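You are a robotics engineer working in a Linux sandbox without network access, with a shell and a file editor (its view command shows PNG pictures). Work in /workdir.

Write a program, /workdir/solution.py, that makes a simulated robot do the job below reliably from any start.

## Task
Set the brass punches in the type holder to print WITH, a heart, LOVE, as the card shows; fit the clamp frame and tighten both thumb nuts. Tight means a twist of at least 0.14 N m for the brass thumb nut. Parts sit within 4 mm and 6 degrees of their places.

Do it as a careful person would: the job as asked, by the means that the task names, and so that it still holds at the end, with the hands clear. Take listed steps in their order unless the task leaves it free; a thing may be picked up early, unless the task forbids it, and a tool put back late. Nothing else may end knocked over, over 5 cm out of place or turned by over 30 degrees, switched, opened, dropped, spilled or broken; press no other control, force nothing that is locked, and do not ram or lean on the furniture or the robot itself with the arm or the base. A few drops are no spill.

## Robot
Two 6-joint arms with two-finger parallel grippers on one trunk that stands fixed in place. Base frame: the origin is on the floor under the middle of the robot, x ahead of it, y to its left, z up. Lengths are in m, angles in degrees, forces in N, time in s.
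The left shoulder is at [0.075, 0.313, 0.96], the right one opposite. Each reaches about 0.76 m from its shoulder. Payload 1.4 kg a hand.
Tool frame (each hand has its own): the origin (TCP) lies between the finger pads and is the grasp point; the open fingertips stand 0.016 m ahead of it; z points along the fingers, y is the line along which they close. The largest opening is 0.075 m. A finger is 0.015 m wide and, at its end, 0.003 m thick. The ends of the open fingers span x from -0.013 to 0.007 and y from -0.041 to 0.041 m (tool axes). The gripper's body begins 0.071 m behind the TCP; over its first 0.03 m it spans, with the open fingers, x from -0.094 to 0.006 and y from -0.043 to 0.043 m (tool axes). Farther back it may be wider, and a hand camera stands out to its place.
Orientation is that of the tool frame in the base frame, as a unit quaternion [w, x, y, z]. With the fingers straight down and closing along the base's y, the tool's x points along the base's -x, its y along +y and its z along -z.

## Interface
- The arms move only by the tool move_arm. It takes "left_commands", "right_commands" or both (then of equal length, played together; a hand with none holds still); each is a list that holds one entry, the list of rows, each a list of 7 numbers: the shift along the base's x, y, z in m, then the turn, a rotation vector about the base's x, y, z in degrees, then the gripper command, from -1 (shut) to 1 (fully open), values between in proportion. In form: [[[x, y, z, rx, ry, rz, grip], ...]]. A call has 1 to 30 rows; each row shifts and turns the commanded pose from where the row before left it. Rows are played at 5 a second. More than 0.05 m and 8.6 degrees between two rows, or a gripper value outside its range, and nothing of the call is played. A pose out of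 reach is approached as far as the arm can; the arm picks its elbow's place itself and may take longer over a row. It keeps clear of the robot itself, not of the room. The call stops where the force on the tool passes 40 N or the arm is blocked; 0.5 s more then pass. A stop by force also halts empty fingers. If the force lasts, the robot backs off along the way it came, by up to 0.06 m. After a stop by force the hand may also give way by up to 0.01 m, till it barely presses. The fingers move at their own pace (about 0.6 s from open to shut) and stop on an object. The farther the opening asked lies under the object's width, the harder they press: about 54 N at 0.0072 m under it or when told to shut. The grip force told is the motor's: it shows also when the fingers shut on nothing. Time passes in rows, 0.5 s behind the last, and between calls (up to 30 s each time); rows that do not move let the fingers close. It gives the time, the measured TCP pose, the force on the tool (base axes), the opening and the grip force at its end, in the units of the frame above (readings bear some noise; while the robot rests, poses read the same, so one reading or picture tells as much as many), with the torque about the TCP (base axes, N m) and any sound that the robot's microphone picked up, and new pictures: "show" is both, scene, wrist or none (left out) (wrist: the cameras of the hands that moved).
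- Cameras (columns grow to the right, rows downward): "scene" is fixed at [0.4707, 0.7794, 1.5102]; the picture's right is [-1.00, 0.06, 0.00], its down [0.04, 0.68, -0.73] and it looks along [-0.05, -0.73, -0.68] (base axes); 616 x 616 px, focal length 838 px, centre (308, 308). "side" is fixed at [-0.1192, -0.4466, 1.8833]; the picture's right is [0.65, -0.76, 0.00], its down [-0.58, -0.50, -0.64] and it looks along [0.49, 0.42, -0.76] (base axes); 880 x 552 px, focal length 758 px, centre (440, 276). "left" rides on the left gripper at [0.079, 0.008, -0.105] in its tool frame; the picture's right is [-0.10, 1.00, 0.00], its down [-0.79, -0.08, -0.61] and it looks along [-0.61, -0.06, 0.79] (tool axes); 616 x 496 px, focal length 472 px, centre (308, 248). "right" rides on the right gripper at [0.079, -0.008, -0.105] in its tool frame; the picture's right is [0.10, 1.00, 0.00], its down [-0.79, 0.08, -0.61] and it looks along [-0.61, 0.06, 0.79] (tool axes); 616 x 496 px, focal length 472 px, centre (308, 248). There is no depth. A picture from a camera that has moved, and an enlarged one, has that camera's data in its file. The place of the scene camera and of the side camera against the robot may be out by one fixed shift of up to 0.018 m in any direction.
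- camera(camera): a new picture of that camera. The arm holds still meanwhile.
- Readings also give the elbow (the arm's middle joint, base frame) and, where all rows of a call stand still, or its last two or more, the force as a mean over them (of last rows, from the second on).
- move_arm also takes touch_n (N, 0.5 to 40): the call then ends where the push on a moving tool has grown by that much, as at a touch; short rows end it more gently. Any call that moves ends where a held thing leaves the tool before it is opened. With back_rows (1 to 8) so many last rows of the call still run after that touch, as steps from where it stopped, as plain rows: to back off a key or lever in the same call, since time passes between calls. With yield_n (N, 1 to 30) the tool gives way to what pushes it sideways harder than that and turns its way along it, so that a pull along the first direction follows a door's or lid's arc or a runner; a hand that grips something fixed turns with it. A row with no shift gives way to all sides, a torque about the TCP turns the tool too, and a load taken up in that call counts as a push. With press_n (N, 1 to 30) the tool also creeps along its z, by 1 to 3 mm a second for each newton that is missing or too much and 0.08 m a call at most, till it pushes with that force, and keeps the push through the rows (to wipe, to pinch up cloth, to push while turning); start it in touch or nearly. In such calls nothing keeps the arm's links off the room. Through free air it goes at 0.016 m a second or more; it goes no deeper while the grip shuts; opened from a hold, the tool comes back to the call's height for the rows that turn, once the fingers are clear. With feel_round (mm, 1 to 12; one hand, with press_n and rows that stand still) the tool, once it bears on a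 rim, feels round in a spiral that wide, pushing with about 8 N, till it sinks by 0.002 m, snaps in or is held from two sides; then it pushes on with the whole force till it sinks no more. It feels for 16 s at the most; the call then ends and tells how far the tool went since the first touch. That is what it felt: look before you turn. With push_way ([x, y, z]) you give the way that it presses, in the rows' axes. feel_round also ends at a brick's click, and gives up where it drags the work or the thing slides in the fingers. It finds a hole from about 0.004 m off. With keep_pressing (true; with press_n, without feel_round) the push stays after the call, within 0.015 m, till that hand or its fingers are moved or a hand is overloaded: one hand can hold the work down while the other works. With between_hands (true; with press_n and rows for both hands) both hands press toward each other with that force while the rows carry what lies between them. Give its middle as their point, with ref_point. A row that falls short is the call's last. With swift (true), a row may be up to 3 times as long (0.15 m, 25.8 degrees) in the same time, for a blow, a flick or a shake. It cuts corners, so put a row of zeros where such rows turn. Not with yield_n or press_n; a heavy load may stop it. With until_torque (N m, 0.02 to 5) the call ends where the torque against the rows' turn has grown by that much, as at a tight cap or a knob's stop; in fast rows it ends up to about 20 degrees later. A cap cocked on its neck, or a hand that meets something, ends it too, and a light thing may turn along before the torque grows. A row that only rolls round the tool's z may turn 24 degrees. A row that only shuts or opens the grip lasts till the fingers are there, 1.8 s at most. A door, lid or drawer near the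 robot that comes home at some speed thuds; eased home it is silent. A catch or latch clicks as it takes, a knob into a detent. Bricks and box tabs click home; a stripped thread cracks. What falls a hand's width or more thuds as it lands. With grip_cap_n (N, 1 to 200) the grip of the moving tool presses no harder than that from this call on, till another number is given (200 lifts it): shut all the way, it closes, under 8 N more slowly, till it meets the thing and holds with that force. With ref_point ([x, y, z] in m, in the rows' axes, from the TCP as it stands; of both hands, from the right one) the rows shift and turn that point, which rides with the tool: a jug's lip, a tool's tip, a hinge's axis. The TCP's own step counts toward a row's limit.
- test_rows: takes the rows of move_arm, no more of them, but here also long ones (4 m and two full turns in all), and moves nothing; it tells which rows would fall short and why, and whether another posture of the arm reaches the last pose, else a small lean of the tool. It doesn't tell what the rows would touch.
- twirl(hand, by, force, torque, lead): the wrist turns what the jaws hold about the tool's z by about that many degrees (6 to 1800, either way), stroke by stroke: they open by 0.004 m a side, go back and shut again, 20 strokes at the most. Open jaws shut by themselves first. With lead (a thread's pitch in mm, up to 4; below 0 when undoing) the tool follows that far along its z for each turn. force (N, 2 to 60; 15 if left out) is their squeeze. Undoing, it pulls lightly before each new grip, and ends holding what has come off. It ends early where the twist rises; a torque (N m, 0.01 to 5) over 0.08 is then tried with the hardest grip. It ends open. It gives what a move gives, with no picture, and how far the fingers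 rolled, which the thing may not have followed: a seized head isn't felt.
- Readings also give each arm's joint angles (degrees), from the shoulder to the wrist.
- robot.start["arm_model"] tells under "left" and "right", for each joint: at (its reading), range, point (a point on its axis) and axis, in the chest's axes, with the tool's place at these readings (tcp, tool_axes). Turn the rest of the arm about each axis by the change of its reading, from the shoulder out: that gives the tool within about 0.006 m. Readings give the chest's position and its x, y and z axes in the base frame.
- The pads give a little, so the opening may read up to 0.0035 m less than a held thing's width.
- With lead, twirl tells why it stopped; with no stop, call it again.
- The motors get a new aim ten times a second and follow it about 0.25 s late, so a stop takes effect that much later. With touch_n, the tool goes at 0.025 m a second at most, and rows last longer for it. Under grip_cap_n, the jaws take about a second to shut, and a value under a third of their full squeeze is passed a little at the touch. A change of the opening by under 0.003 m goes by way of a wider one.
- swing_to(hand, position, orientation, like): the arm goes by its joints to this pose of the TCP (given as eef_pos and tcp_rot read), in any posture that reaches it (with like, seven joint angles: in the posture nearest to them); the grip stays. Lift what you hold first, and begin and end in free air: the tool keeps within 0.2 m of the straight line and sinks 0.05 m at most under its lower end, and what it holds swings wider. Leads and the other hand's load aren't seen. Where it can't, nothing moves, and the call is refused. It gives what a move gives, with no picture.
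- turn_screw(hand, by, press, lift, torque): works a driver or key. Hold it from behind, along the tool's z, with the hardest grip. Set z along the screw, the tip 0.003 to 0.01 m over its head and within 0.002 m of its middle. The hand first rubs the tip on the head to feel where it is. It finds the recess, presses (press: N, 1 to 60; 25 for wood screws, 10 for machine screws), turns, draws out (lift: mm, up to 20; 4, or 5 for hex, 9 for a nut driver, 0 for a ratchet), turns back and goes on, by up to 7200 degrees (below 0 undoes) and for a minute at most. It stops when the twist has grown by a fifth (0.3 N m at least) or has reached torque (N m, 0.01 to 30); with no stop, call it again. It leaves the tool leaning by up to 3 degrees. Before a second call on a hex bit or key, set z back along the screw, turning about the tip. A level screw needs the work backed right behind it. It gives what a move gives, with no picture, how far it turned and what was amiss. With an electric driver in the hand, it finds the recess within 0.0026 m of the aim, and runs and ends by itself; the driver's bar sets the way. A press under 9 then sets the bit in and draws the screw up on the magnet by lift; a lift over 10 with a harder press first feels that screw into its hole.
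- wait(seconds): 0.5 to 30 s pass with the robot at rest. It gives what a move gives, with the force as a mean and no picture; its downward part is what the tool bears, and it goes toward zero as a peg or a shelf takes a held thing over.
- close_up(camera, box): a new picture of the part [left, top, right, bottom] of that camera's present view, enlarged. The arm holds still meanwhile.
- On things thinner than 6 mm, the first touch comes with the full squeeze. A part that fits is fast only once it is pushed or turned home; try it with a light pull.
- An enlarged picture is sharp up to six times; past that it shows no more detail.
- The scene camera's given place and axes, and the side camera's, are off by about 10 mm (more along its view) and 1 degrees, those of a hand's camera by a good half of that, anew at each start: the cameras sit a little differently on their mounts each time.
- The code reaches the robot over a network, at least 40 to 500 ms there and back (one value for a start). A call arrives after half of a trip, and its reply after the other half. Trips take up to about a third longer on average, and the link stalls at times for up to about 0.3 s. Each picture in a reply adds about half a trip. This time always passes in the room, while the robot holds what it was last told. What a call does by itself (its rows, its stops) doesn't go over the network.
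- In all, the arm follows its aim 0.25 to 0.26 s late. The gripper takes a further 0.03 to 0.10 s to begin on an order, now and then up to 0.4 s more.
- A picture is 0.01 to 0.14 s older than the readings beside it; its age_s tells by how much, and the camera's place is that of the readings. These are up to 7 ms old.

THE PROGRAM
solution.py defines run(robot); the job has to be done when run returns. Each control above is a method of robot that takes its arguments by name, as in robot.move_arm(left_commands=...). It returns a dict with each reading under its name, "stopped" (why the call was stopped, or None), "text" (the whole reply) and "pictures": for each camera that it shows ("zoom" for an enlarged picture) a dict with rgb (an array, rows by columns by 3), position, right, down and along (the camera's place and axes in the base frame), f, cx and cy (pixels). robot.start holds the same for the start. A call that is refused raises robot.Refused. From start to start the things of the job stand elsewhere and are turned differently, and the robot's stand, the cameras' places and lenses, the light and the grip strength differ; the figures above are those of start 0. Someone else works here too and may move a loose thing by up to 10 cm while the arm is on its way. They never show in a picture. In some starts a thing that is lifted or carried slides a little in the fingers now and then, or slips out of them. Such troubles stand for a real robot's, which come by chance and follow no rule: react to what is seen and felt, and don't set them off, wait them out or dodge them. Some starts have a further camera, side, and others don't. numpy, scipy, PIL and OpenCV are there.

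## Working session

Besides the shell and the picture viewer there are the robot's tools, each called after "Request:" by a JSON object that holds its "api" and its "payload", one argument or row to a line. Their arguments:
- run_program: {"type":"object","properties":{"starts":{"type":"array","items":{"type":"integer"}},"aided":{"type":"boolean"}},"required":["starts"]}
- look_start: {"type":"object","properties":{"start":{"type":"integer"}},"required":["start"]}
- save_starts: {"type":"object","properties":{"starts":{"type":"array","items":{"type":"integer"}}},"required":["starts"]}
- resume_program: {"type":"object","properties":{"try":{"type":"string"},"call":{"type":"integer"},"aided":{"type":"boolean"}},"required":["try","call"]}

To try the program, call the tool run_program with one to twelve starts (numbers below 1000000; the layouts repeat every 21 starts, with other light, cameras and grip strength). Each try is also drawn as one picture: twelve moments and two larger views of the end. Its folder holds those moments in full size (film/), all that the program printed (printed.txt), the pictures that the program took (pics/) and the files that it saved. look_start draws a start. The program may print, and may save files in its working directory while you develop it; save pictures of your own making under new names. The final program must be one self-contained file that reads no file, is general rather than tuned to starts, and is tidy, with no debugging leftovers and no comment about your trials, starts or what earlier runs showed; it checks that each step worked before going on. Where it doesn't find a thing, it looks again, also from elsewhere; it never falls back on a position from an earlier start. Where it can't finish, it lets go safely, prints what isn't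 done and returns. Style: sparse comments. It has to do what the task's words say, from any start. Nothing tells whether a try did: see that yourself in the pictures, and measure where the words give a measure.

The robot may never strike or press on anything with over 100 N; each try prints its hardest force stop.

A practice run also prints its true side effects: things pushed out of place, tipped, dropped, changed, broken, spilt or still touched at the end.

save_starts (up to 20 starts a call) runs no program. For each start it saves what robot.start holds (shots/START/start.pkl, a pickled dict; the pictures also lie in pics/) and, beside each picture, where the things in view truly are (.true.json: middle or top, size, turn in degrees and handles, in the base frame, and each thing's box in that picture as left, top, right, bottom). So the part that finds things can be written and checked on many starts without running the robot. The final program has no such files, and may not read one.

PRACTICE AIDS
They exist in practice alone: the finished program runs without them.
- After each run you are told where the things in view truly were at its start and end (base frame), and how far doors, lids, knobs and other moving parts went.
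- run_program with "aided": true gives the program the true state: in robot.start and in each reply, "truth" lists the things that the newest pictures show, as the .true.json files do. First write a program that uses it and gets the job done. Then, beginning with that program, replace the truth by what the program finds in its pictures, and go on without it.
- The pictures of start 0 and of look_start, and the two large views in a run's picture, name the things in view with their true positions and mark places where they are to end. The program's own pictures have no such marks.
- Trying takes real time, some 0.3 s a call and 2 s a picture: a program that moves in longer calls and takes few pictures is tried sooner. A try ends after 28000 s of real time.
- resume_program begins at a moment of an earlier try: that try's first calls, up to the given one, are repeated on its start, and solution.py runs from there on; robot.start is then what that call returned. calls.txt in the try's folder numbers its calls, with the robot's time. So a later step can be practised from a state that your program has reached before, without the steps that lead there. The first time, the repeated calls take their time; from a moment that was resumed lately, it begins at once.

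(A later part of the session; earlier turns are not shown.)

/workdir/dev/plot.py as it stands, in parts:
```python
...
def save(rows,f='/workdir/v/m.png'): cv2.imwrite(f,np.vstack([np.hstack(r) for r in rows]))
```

Request:
{"api": "run_program", "payload": {
  "starts": [108,110,112,113,115,119,120,122,124,125]
}}

```text
start 108: the program ran to its end; ended at 1372 s after 730 calls; force stops 0; side effects: none; picture: runs/044_start108/film.png
truly, at the start (base frame, m): type holder middle [0.598, -0.09, 0.775], turned 83.0 degrees; letter w punch middle [0.559, 0.32, 0.772], turned -2.0 degrees; letter i punch middle [0.445, -0.084, 0.772], turned -59.0 degrees; letter t punch middle [0.625, 0.134, 0.772], turned -11.0 degrees; letter h punch middle [0.516, 0.314, 0.772], turned -166.0 degrees; heart punch middle [0.39, 0.057, 0.772], turned -68.0 degrees; letter l punch middle [0.461, 0.34, 0.772], turned -180.0 degrees; letter o punch middle [0.497, 0.174, 0.783], turned 90.0 degrees; letter v punch middle [0.505, 0.224, 0.783], turned 161.0 degrees; letter e punch middle [0.427, -0.023, 0.772], turned -81.0 degrees; clamp frame middle [0.508, -0.083, 0.774], turned -95.0 degrees; brass thumb nut middle [0.501, -0.238, 0.765], turned 107.0 degrees; brass thumb nut middle [0.428, -0.191, 0.765], turned -3.0 degrees; letter n punch middle [0.518, 0.131, 0.78], turned -90.0 degrees; frame rest middle [0.508, -0.083, 0.766], turned -95.0 degrees; type board middle [0.518, 0.15, 0.765], turned -90.0 degrees
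truly, at the end (base frame, m): type holder middle [0.421, -0.235, 0.775], turned 89.0 degrees; letter w punch middle [0.42, -0.292, 0.782], turned -91.0 degrees; letter i punch middle [0.42, -0.277, 0.782], turned 89.0 degrees; letter t punch middle [0.42, -0.265, 0.782], turned -91.0 degrees; letter h punch middle [0.421, -0.25, 0.782], turned 89.0 degrees; heart punch middle [0.421, -0.234, 0.782], turned -91.0 degrees; letter l punch middle [0.421, -0.22, 0.782], turned -91.0 degrees; letter o punch middle [0.421, -0.205, 0.782], turned -91.0 degrees; letter v punch middle [0.422, -0.189, 0.782], turned -91.0 degrees; letter e punch middle [0.422, -0.174, 0.782], turned -91.0 degrees; clamp frame middle [0.421, -0.235, 0.778], turned -91.0 degrees; brass thumb nut middle [0.419, -0.335, 0.786], turned -160.0 degrees; brass thumb nut middle [0.422, -0.135, 0.786], turned -160.0 degrees; setting card middle [0.59, -0.294, 0.815], turned -90.0 degrees; type board middle [0.518, 0.15, 0.765], turned -90.0 degrees; letter n punch middle [0.518, 0.131, 0.78], turned -90.0 degrees
The type is set and both nuts are tight.

start 110: the program ran to its end; ended at 346 s after 188 calls; force stops 0; side effects: none; picture: runs/044_start110/film.png
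truly, at the start (base frame, m): type holder middle [0.64, -0.122, 0.775], turned -104.0 degrees; letter w punch middle [0.555, 0.215, 0.772], turned -97.0 degrees; letter i punch middle [0.689, 0.157, 0.772], turned -142.0 degrees; letter t punch middle [0.441, 0.208, 0.772], turned 21.0 degrees; letter h punch middle [0.655, 0.228, 0.772], turned -157.0 degrees; heart punch middle [0.601, 0.041, 0.783], turned -178.0 degrees; letter l punch middle [0.533, 0.149, 0.783], turned -142.0 degrees; letter o punch middle [0.589, 0.298, 0.772], turned 172.0 degrees; letter v punch middle [0.465, 0.261, 0.772], turned -39.0 degrees; letter e punch middle [0.465, 0.098, 0.766], turned 179.0 degrees; clamp frame middle [0.526, -0.114, 0.774], turned -88.0 degrees; brass thumb nut middle [0.466, -0.097, 0.765], turned 149.0 degrees; brass thumb nut middle [0.511, -0.262, 0.765], turned 171.0 degrees; frame rest middle [0.526, -0.114, 0.766], turned -88.0 degrees; letter n punch middle [0.568, 0.081, 0.78], turned -90.0 degrees; setting card middle [0.626, -0.335, 0.815], turned -82.0 degrees
truly, at the end (base frame, m): type holder middle [0.64, -0.122, 0.775], turned -104.0 degrees; letter w punch middle [0.555, 0.215, 0.772], turned -97.0 degrees; letter i punch middle [0.689, 0.157, 0.772], turned -142.0 degrees; letter t punch middle [0.441, 0.208, 0.772], turned 21.0 degrees; letter h punch middle [0.655, 0.228, 0.772], turned -157.0 degrees; heart punch middle [0.601, 0.041, 0.783], turned -178.0 degrees; letter l punch middle [0.533, 0.149, 0.783], turned -142.0 degrees; letter o punch middle [0.589, 0.298, 0.772], turned 172.0 degrees; letter v punch middle [0.465, 0.261, 0.772], turned -39.0 degrees; letter e punch middle [0.465, 0.098, 0.766], turned 179.0 degrees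; clamp frame middle [0.526, -0.114, 0.774], turned -88.0 degrees; brass thumb nut middle [0.466, -0.097, 0.765], turned 149.0 degrees; brass thumb nut middle [0.511, -0.262, 0.765], turned 171.0 degrees; setting card middle [0.626, -0.335, 0.815], turned -82.0 degrees; frame rest middle [0.526, -0.114, 0.766], turned -88.0 degrees
Stopped: there is no room for the holder within reach.
Not done: the punches W I T H heart L O V E, the clamp frame, 2 of the nuts.

start 112: the program ran to its end; ended at 1467 s after 853 calls; force stops 0; side effects: none; picture: runs/044_start112/film.png
truly, at the start (base frame, m): type holder middle [0.564, -0.137, 0.775], turned -95.0 degrees; letter w punch middle [0.434, 0.075, 0.783], turned -176.0 degrees; letter i punch middle [0.467, 0.213, 0.772], turned 75.0 degrees; letter t punch middle [0.415, -0.041, 0.772], turned -74.0 degrees; letter h punch middle [0.57, -0.003, 0.768], turned 114.0 degrees; heart punch middle [0.627, -0.062, 0.772], turned -153.0 degrees; letter l punch middle [0.416, 0.204, 0.766], turned 94.0 degrees; letter o punch middle [0.447, 0.139, 0.782], turned 54.0 degrees; letter v punch middle [0.607, 0.243, 0.772], turned 33.0 degrees; letter e punch middle [0.511, 0.245, 0.772], turned -156.0 degrees; clamp frame middle [0.483, -0.123, 0.774], turned -93.0 degrees; brass thumb nut middle [0.416, -0.093, 0.765], turned -24.0 degrees; brass thumb nut middle [0.431, -0.394, 0.765], turned -77.0 degrees; frame rest middle [0.483, -0.123, 0.766], turned -93.0 degrees; setting card middle [0.59, -0.344, 0.815], turned -90.0 degrees; letter n punch middle [0.518, 0.078, 0.78], turned -89.0 degrees
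truly, at the end (base frame, m): type holder middle [0.411, -0.238, 0.775], turned -91.0 degrees; letter w punch middle [0.41, -0.296, 0.782], turned -91.0 degrees; letter i punch middle [0.41, -0.28, 0.782], turned 89.0 degrees; letter t punch middle [0.41, -0.269, 0.782], turned -91.0 degrees; letter h punch middle [0.411, -0.254, 0.782], turned 89.0 degrees; heart punch middle [0.411, -0.237, 0.782], turned -91.0 degrees; letter l punch middle [0.411, -0.224, 0.782], turned -91.0 degrees; letter o punch middle [0.411, -0.209, 0.782], turned 89.0 degrees; letter v punch middle [0.412, -0.193, 0.782], turned -91.0 degrees; letter e punch middle [0.412, -0.179, 0.782], turned -91.0 degrees; clamp frame middle [0.411, -0.239, 0.778], turned -91.0 degrees; brass thumb nut middle [0.412, -0.138, 0.786], turned 15.0 degrees; brass thumb nut middle [0.409, -0.338, 0.786], turned 138.0 degrees; setting card middle [0.59, -0.344, 0.815], turned -90.0 degrees; frame rest middle [0.483, -0.123, 0.766], turned -93.0 degrees; letter a punch middle [0.579, 0.155, 0.78], turned -89.0 degrees
The type is set and both nuts are tight.

start 113: the program ran to its end; ended at 1494 s after 819 calls; force stops 0; side effects: none; picture: runs/044_start113/film.png
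truly, at the start (base frame, m): type holder middle [0.456, -0.083, 0.775], turned 95.0 degrees; letter w punch middle [0.307, 0.024, 0.772], turned -166.0 degrees; letter i punch middle [0.407, 0.248, 0.772], turned 30.0 degrees; letter t punch middle [0.442, 0.069, 0.783], turned 165.0 degrees; letter h punch middle [0.308, 0.119, 0.772], turned 17.0 degrees; heart punch middle [0.5, 0.28, 0.772], turned -101.0 degrees; letter l punch middle [0.351, 0.133, 0.782], turned -133.0 degrees; letter o punch middle [0.317, 0.265, 0.772], turned -179.0 degrees; letter v punch middle [0.364, 0.244, 0.772], turned 97.0 degrees; letter e punch middle [0.363, 0.347, 0.772], turned -122.0 degrees; clamp frame middle [0.38, -0.072, 0.774], turned -90.0 degrees; brass thumb nut middle [0.343, -0.229, 0.765], turned 50.0 degrees; brass thumb nut middle [0.548, 0.018, 0.765], turned 98.0 degrees; letter n punch middle [0.418, 0.131, 0.78], turned -90.0 degrees; type board middle [0.418, 0.15, 0.765], turned -90.0 degrees; letter a punch middle [0.48, 0.207, 0.78], turned -90.0 degrees
truly, at the end (base frame, m): type holder middle [0.31, -0.067, 0.775], turned 89.0 degrees; letter w punch middle [0.31, -0.124, 0.782], turned -91.0 degrees; letter i punch middle [0.31, -0.109, 0.782], turned -91.0 degrees; letter t punch middle [0.31, -0.097, 0.782], turned -91.0 degrees; letter h punch middle [0.311, -0.082, 0.782], turned -91.0 degrees; heart punch middle [0.311, -0.066, 0.782], turned -91.0 degrees; letter l punch middle [0.311, -0.052, 0.782], turned -91.0 degrees; letter o punch middle [0.311, -0.037, 0.782], turned 89.0 degrees; letter v punch middle [0.311, -0.021, 0.782], turned -91.0 degrees; letter e punch middle [0.311, -0.007, 0.782], turned -91.0 degrees; clamp frame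 middle [0.311, -0.067, 0.778], turned -91.0 degrees; brass thumb nut middle [0.309, -0.167, 0.786], turned -12.0 degrees; brass thumb nut middle [0.312, 0.033, 0.786], turned 19.0 degrees; setting card middle [0.486, -0.296, 0.815], turned -95.0 degrees; letter a punch middle [0.48, 0.207, 0.78], turned -90.0 degrees; type board middle [0.418, 0.15, 0.765], turned -90.0 degrees
The type is set and both nuts are tight.

start 115: the program ran to its end; ended at 1380 s after 808 calls; force stops 0; side effects: none; picture: runs/044_start115/film.png
truly, at the start (base frame, m): type holder middle [0.519, -0.069, 0.775], turned -90.0 degrees; letter w punch middle [0.515, 0.3, 0.772], turned 101.0 degrees; letter i punch middle [0.562, 0.288, 0.772], turned -13.0 degrees; letter t punch middle [0.589, -0.02, 0.772], turned -15.0 degrees; letter h punch middle [0.447, 0.089, 0.783], turned 118.0 degrees; heart punch middle [0.354, 0.078, 0.772], turned -128.0 degrees; letter l punch middle [0.426, 0.251, 0.772], turned -169.0 degrees; letter o punch middle [0.342, 0.175, 0.771], turned 88.0 degrees; letter v punch middle [0.407, 0.293, 0.772], turned -93.0 degrees; letter e punch middle [0.467, 0.275, 0.772], turned -49.0 degrees; clamp frame middle [0.442, -0.081, 0.774], turned -91.0 degrees; brass thumb nut middle [0.372, -0.07, 0.765], turned -41.0 degrees; brass thumb nut middle [0.388, -0.27, 0.765], turned 169.0 degrees; frame rest middle [0.442, -0.081, 0.766], turned -91.0 degrees; setting card middle [0.531, -0.293, 0.815], turned -90.0 degrees; letter n punch middle [0.468, 0.131, 0.78], turned -90.0 degrees
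truly, at the end (base frame, m): type holder middle [0.368, -0.068, 0.775], turned -90.0 degrees; letter w punch middle [0.369, -0.126, 0.782], turned -90.0 degrees; letter i punch middle [0.368, -0.11, 0.782], turned 90.0 degrees; letter t punch middle [0.368, -0.099, 0.782], turned -90.0 degrees; letter h punch middle [0.368, -0.083, 0.782], turned 90.0 degrees; heart punch middle [0.368, -0.067, 0.782], turned -90.0 degrees; letter l punch middle [0.368, -0.053, 0.782], turned -90.0 degrees; letter o punch middle [0.368, -0.039, 0.782], turned 90.0 degrees; letter v punch middle [0.368, -0.022, 0.782], turned -90.0 degrees; letter e punch middle [0.368, -0.008, 0.782], turned -90.0 degrees; clamp frame middle [0.369, -0.069, 0.778], turned -90.0 degrees; brass thumb nut middle [0.367, 0.032, 0.786], turned 168.0 degrees; brass thumb nut middle [0.368, -0.168, 0.786], turned 48.0 degrees; setting card middle [0.531, -0.293, 0.815], turned -90.0 degrees; letter a punch middle [0.53, 0.207, 0.78], turned -90.0 degrees; type board middle [0.468, 0.15, 0.765], turned -90.0 degrees
The type is set and both nuts are tight.

start 119: the program ran to its end; ended at 1129 s after 673 calls; force stops 0; side effects: none; picture: runs/044_start119/film.png
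truly, at the start (base frame, m): type holder middle [0.528, -0.161, 0.775], turned -86.0 degrees; letter w punch middle [0.347, 0.099, 0.772], turned 76.0 degrees; letter i punch middle [0.491, 0.206, 0.772], turned 4.0 degrees; letter t punch middle [0.584, 0.114, 0.772], turned -171.0 degrees; letter h punch middle [0.571, 0.188, 0.772], turned -77.0 degrees; heart punch middle [0.532, -0.017, 0.782], turned -116.0 degrees; letter l punch middle [0.379, -0.088, 0.772], turned -35.0 degrees; letter o punch middle [0.377, -0.138, 0.772], turned 52.0 degrees; letter v punch middle [0.479, 0.125, 0.783], turned 175.0 degrees; letter e punch middle [0.454, 0.177, 0.772], turned -92.0 degrees; clamp frame middle [0.454, -0.184, 0.774], turned -91.0 degrees; brass thumb nut middle [0.402, -0.351, 0.765], turned 44.0 degrees; brass thumb nut middle [0.385, -0.41, 0.765], turned 92.0 degrees; frame rest middle [0.454, -0.184, 0.766], turned -91.0 degrees; setting card middle [0.49, -0.389, 0.815], turned -92.0 degrees; letter n punch middle [0.468, 0.031, 0.78], turned -90.0 degrees
truly, at the end (base frame, m): type holder middle [0.375, -0.178, 0.775], turned -91.0 degrees; letter w punch middle [0.374, -0.236, 0.782], turned -91.0 degrees; letter i punch middle [0.374, -0.22, 0.782], turned 89.0 degrees; letter t punch middle [0.375, -0.208, 0.782], turned -91.0 degrees; letter h punch middle [0.375, -0.193, 0.782], turned -91.0 degrees; heart punch middle [0.375, -0.177, 0.782], turned -91.0 degrees; letter l punch middle [0.375, -0.163, 0.782], turned -91.0 degrees; letter o punch middle [0.375, -0.148, 0.782], turned 89.0 degrees; letter v punch middle [0.376, -0.132, 0.782], turned -91.0 degrees; letter e punch middle [0.376, -0.118, 0.782], turned -91.0 degrees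; clamp frame middle [0.375, -0.179, 0.778], turned -91.0 degrees; brass thumb nut middle [0.373, -0.278, 0.786], turned -170.0 degrees; brass thumb nut middle [0.376, -0.078, 0.786], turned 72.0 degrees; setting card middle [0.49, -0.389, 0.815], turned -92.0 degrees; frame rest middle [0.454, -0.184, 0.766], turned -91.0 degrees; letter a punch middle [0.53, 0.107, 0.78], turned -90.0 degrees
The type is set and both nuts are tight.

start 120: the program ran to its end; ended at 1279 s after 752 calls; force stops 0; side effects: none; picture: runs/044_start120/film.png
truly, at the start (base frame, m): type holder middle [0.567, -0.125, 0.775], turned -94.0 degrees; letter w punch middle [0.4, 0.16, 0.771], turned -15.0 degrees; letter i punch middle [0.458, 0.25, 0.772], turned -108.0 degrees; letter t punch middle [0.417, 0.001, 0.772], turned 35.0 degrees; letter h punch middle [0.633, 0.034, 0.772], turned -74.0 degrees; heart punch middle [0.416, 0.083, 0.778], turned -114.0 degrees; letter l punch middle [0.42, -0.045, 0.772], turned -137.0 degrees; letter o punch middle [0.527, 0.262, 0.772], turned -15.0 degrees; letter v punch middle [0.569, 0.211, 0.772], turned 12.0 degrees; letter e punch middle [0.416, 0.198, 0.766], turned -56.0 degrees; clamp frame middle [0.482, -0.115, 0.774], turned -88.0 degrees; brass thumb nut middle [0.478, -0.357, 0.765], turned 80.0 degrees; brass thumb nut middle [0.421, -0.242, 0.765], turned 38.0 degrees; letter n punch middle [0.518, 0.081, 0.78], turned -90.0 degrees; type board middle [0.518, 0.1, 0.765], turned -90.0 degrees; frame rest middle [0.482, -0.115, 0.766], turned -88.0 degrees
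truly, at the end (base frame, m): type holder middle [0.409, -0.188, 0.775], turned -91.0 degrees; letter w punch middle [0.408, -0.246, 0.782], turned -91.0 degrees; letter i punch middle [0.408, -0.23, 0.782], turned 89.0 degrees; letter t punch middle [0.408, -0.219, 0.782], turned -91.0 degrees; letter h punch middle [0.409, -0.204, 0.782], turned 89.0 degrees; heart punch middle [0.409, -0.187, 0.782], turned -91.0 degrees; letter l punch middle [0.409, -0.174, 0.782], turned -91.0 degrees; letter o punch middle [0.409, -0.159, 0.782], turned 89.0 degrees; letter v punch middle [0.41, -0.143, 0.782], turned -91.0 degrees; letter e punch middle [0.41, -0.129, 0.782], turned -91.0 degrees; clamp frame middle [0.409, -0.188, 0.778], turned -92.0 degrees; brass thumb nut middle [0.406, -0.288, 0.786], turned -45.0 degrees; brass thumb nut middle [0.411, -0.088, 0.786], turned -130.0 degrees; setting card middle [0.596, -0.349, 0.815], turned -92.0 degrees; frame rest middle [0.482, -0.115, 0.766], turned -88.0 degrees; letter a punch middle [0.58, 0.157, 0.78], turned -90.0 degrees
The type is set and both nuts are tight.

start 122: the program ran to its end; ended at 1144 s after 696 calls; force stops 0; side effects: none; picture: runs/044_start122/film.png
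truly, at the start (base frame, m): type holder middle [0.639, -0.186, 0.775], turned -86.0 degrees; letter w punch middle [0.47, 0.175, 0.772], turned 164.0 degrees; letter i punch middle [0.461, -0.118, 0.772], turned -138.0 degrees; letter t punch middle [0.551, 0.155, 0.772], turned 157.0 degrees; letter h punch middle [0.603, 0.204, 0.772], turned -121.0 degrees; heart punch middle [0.467, -0.066, 0.772], turned -79.0 degrees; letter l punch middle [0.455, 0.068, 0.772], turned 179.0 degrees; letter o punch middle [0.686, 0.085, 0.772], turned -32.0 degrees; letter v punch middle [0.451, -0.012, 0.767], turned 91.0 degrees; letter e punch middle [0.63, 0.069, 0.78], turned -90.0 degrees; clamp frame middle [0.537, -0.169, 0.774], turned -96.0 degrees; brass thumb nut middle [0.506, -0.334, 0.765], turned 8.0 degrees; brass thumb nut middle [0.475, -0.425, 0.765], turned -144.0 degrees; frame rest middle [0.537, -0.169, 0.766], turned -96.0 degrees; letter n punch middle [0.568, 0.031, 0.78], turned -90.0 degrees; type board middle [0.568, 0.05, 0.765], turned -90.0 degrees
truly, at the end (base frame, m): type holder middle [0.453, -0.264, 0.775], turned -89.0 degrees; letter w punch middle [0.454, -0.322, 0.782], turned -89.0 degrees; letter i punch middle [0.454, -0.306, 0.782], turned -90.0 degrees; letter t punch middle [0.454, -0.295, 0.782], turned -89.0 degrees; letter h punch middle [0.453, -0.28, 0.782], turned -89.0 degrees; heart punch middle [0.453, -0.263, 0.782], turned -89.0 degrees; letter l punch middle [0.453, -0.249, 0.782], turned -89.0 degrees; letter o punch middle [0.453, -0.235, 0.782], turned 91.0 degrees; letter v punch middle [0.453, -0.218, 0.782], turned -89.0 degrees; letter e punch middle [0.453, -0.204, 0.782], turned -89.0 degrees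; clamp frame middle [0.454, -0.265, 0.778], turned -89.0 degrees; brass thumb nut middle [0.452, -0.164, 0.786], turned 163.0 degrees; brass thumb nut middle [0.455, -0.364, 0.786], turned 72.0 degrees; setting card middle [0.623, -0.399, 0.815], turned -92.0 degrees; frame rest middle [0.537, -0.169, 0.766], turned -96.0 degrees
The type is set and both nuts are tight.

start 124: the program ran to its end; ended at 1256 s after 762 calls; force stops 0; side effects: none; picture: runs/044_start124/film.png
truly, at the start (base frame, m): type holder middle [0.53, -0.022, 0.775], turned -90.0 degrees; letter w punch middle [0.581, 0.015, 0.772], turned 93.0 degrees; letter i punch middle [0.37, 0.332, 0.772], turned 63.0 degrees; letter t punch middle [0.481, 0.056, 0.772], turned -142.0 degrees; letter h punch middle [0.48, -0.031, 0.772], turned 173.0 degrees; heart punch middle [0.604, 0.115, 0.768], turned -175.0 degrees; letter l punch middle [0.384, 0.245, 0.777], turned 53.0 degrees; letter o punch middle [0.488, 0.246, 0.78], turned 162.0 degrees; letter v punch middle [0.372, 0.064, 0.772], turned 78.0 degrees; letter e punch middle [0.369, 0.01, 0.772], turned 41.0 degrees; clamp frame middle [0.43, -0.022, 0.774], turned -90.0 degrees; brass thumb nut middle [0.343, -0.04, 0.765], turned 54.0 degrees; brass thumb nut middle [0.422, -0.217, 0.765], turned 26.0 degrees; letter n punch middle [0.481, 0.184, 0.78], turned -98.0 degrees; frame rest middle [0.43, -0.022, 0.766], turned -90.0 degrees; type board middle [0.483, 0.203, 0.765], turned -98.0 degrees
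truly, at the end (base frame, m): type holder middle [0.357, -0.188, 0.775], turned -90.0 degrees; letter w punch middle [0.357, -0.245, 0.782], turned -91.0 degrees; letter i punch middle [0.357, -0.23, 0.782], turned 89.0 degrees; letter t punch middle [0.358, -0.218, 0.782], turned -90.0 degrees; letter h punch middle [0.357, -0.203, 0.782], turned 90.0 degrees; heart punch middle [0.358, -0.187, 0.782], turned -90.0 degrees; letter l punch middle [0.358, -0.173, 0.782], turned -90.0 degrees; letter o punch middle [0.358, -0.158, 0.782], turned 90.0 degrees; letter v punch middle [0.358, -0.142, 0.782], turned -90.0 degrees; letter e punch middle [0.358, -0.128, 0.782], turned -90.0 degrees; clamp frame middle [0.358, -0.188, 0.778], turned -91.0 degrees; brass thumb nut middle [0.357, -0.288, 0.786], turned -79.0 degrees; brass thumb nut middle [0.358, -0.087, 0.786], turned -32.0 degrees; setting card middle [0.5, -0.235, 0.815], turned -95.0 degrees; type board middle [0.483, 0.203, 0.765], turned -98.0 degrees; letter n punch middle [0.481, 0.184, 0.78], turned -98.0 degrees
The type is set and both nuts are tight.

start 125: the program ran to its end; ended at 1305 s after 787 calls; force stops 0; side effects: none; picture: runs/044_start125/film.png
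truly, at the start (base frame, m): type holder middle [0.561, 0.015, 0.775], turned -92.0 degrees; letter w punch middle [0.351, 0.263, 0.772], turned -40.0 degrees; letter i punch middle [0.58, 0.162, 0.772], turned 47.0 degrees; letter t punch middle [0.363, 0.357, 0.767], turned 90.0 degrees; letter h punch middle [0.446, 0.399, 0.772], turned 137.0 degrees; heart punch middle [0.578, 0.379, 0.772], turned 11.0 degrees; letter l punch middle [0.396, 0.42, 0.772], turned -10.0 degrees; letter o punch middle [0.504, 0.17, 0.783], turned -125.0 degrees; letter v punch middle [0.589, 0.266, 0.772], turned -11.0 degrees; letter e punch middle [0.437, 0.144, 0.766], turned 99.0 degrees; clamp frame middle [0.454, 0.01, 0.774], turned -92.0 degrees; brass thumb nut middle [0.397, -0.116, 0.765], turned -44.0 degrees; brass thumb nut middle [0.387, -0.022, 0.765], turned 77.0 degrees; letter n punch middle [0.468, 0.231, 0.78], turned -90.0 degrees; type board middle [0.468, 0.25, 0.765], turned -90.0 degrees; letter a punch middle [0.53, 0.307, 0.78], turned -90.0 degrees
truly, at the end (base frame, m): type holder middle [0.37, -0.163, 0.775], turned -91.0 degrees; letter w punch middle [0.369, -0.221, 0.782], turned -91.0 degrees; letter i punch middle [0.369, -0.205, 0.782], turned 89.0 degrees; letter t punch middle [0.37, -0.194, 0.782], turned -91.0 degrees; letter h punch middle [0.369, -0.179, 0.782], turned 89.0 degrees; heart punch middle [0.37, -0.163, 0.782], turned -91.0 degrees; letter l punch middle [0.37, -0.149, 0.782], turned -91.0 degrees; letter o punch middle [0.37, -0.134, 0.782], turned 89.0 degrees; letter v punch middle [0.37, -0.118, 0.782], turned -91.0 degrees; letter e punch middle [0.37, -0.104, 0.782], turned -91.0 degrees; clamp frame middle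 [0.37, -0.164, 0.778], turned -91.0 degrees; brass thumb nut middle [0.371, -0.063, 0.786], turned 169.0 degrees; brass thumb nut middle [0.368, -0.263, 0.786], turned -106.0 degrees; type board middle [0.468, 0.25, 0.765], turned -90.0 degrees; letter n punch middle [0.468, 0.231, 0.78], turned -90.0 degrees; letter a punch middle [0.53, 0.307, 0.78], turned -90.0 degrees
The type is set and both nuts are tight.
```

```bash
cd /workdir && cmp solution.py runs/044_start125/solution.py && echo same && python - <<'E'
from PIL import Image; import glob
S=Image.new('RGB',(1848,992))
z=sorted(glob.glob('runs/044_start125/film/*'))
S.paste(Image.open('runs/044_start125/film.png').crop((0,600,1280,1000)).resize((1232,385)),(0,0))
S.paste(Image.open('runs/044_start110/pics/000_scene.png').resize((496,496)),(1300,0))
f=sorted(glob.glob('runs/044_start110/pics/*_right.png'))
for i,x in enumerate(f[3:6]): S.paste(Image.open(x),(616*i,496))
S.save('/tmp/a.png')
E
```

```text
same
```

View /tmp/a.png

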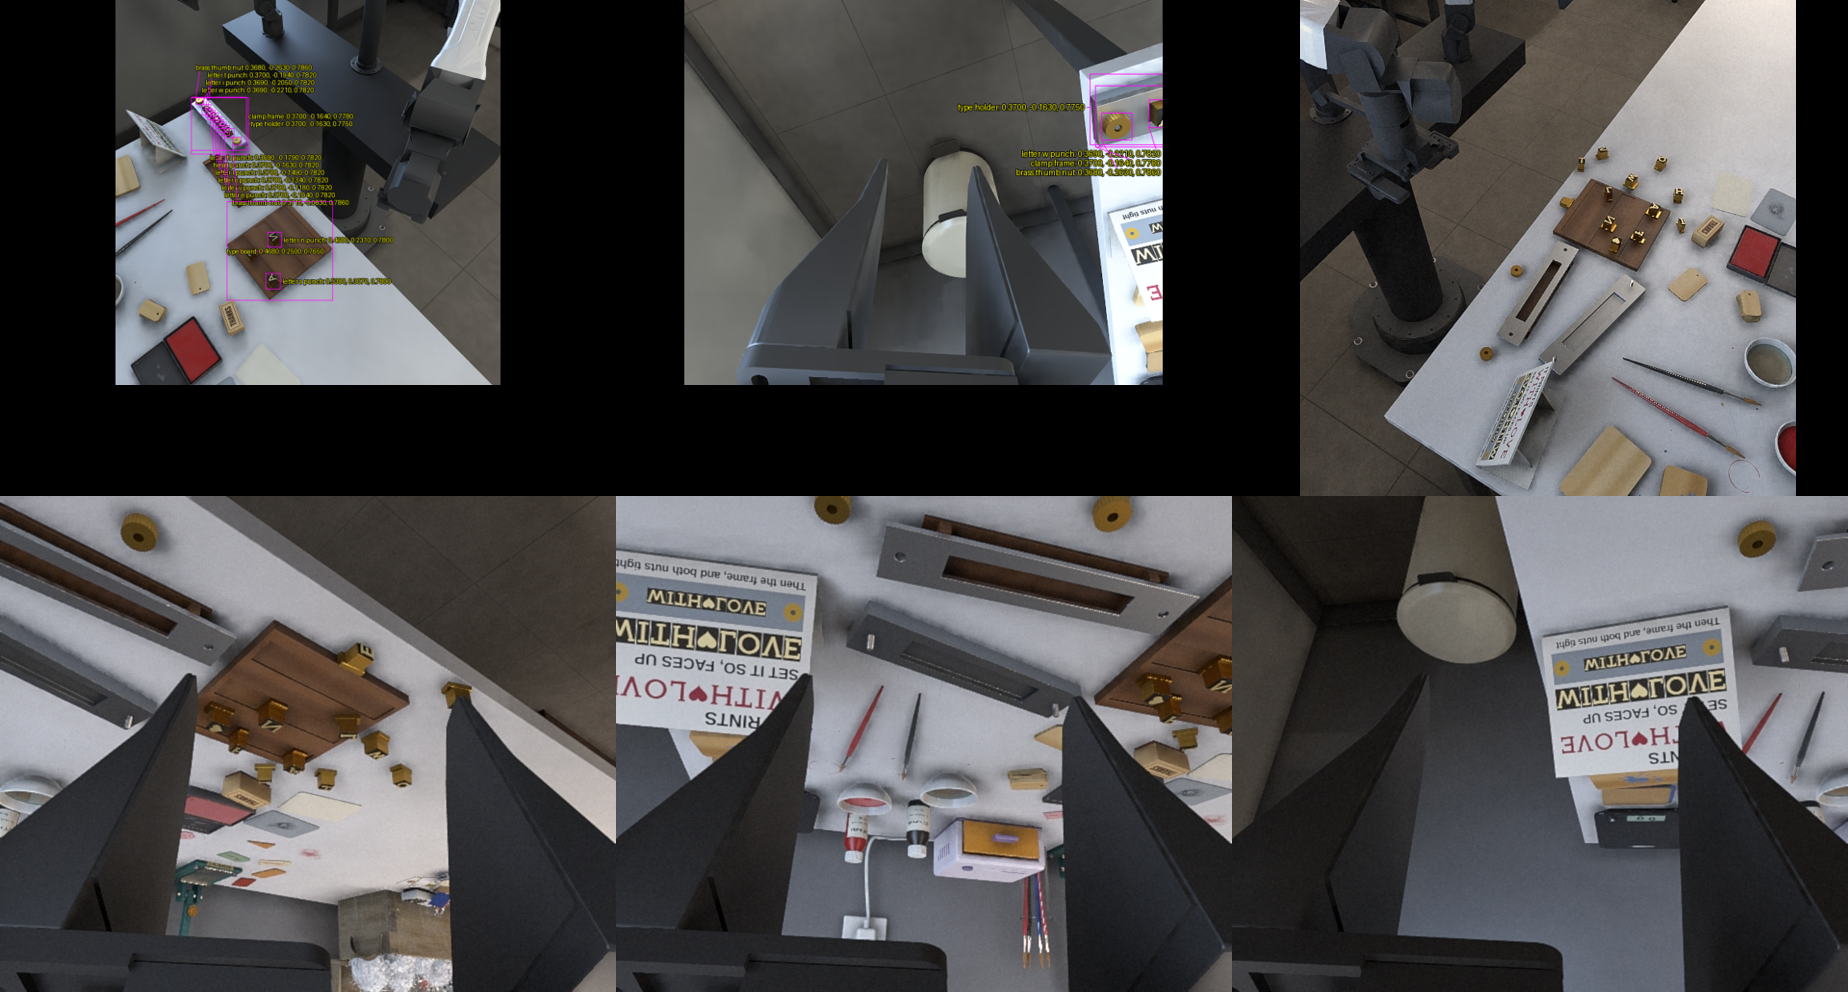

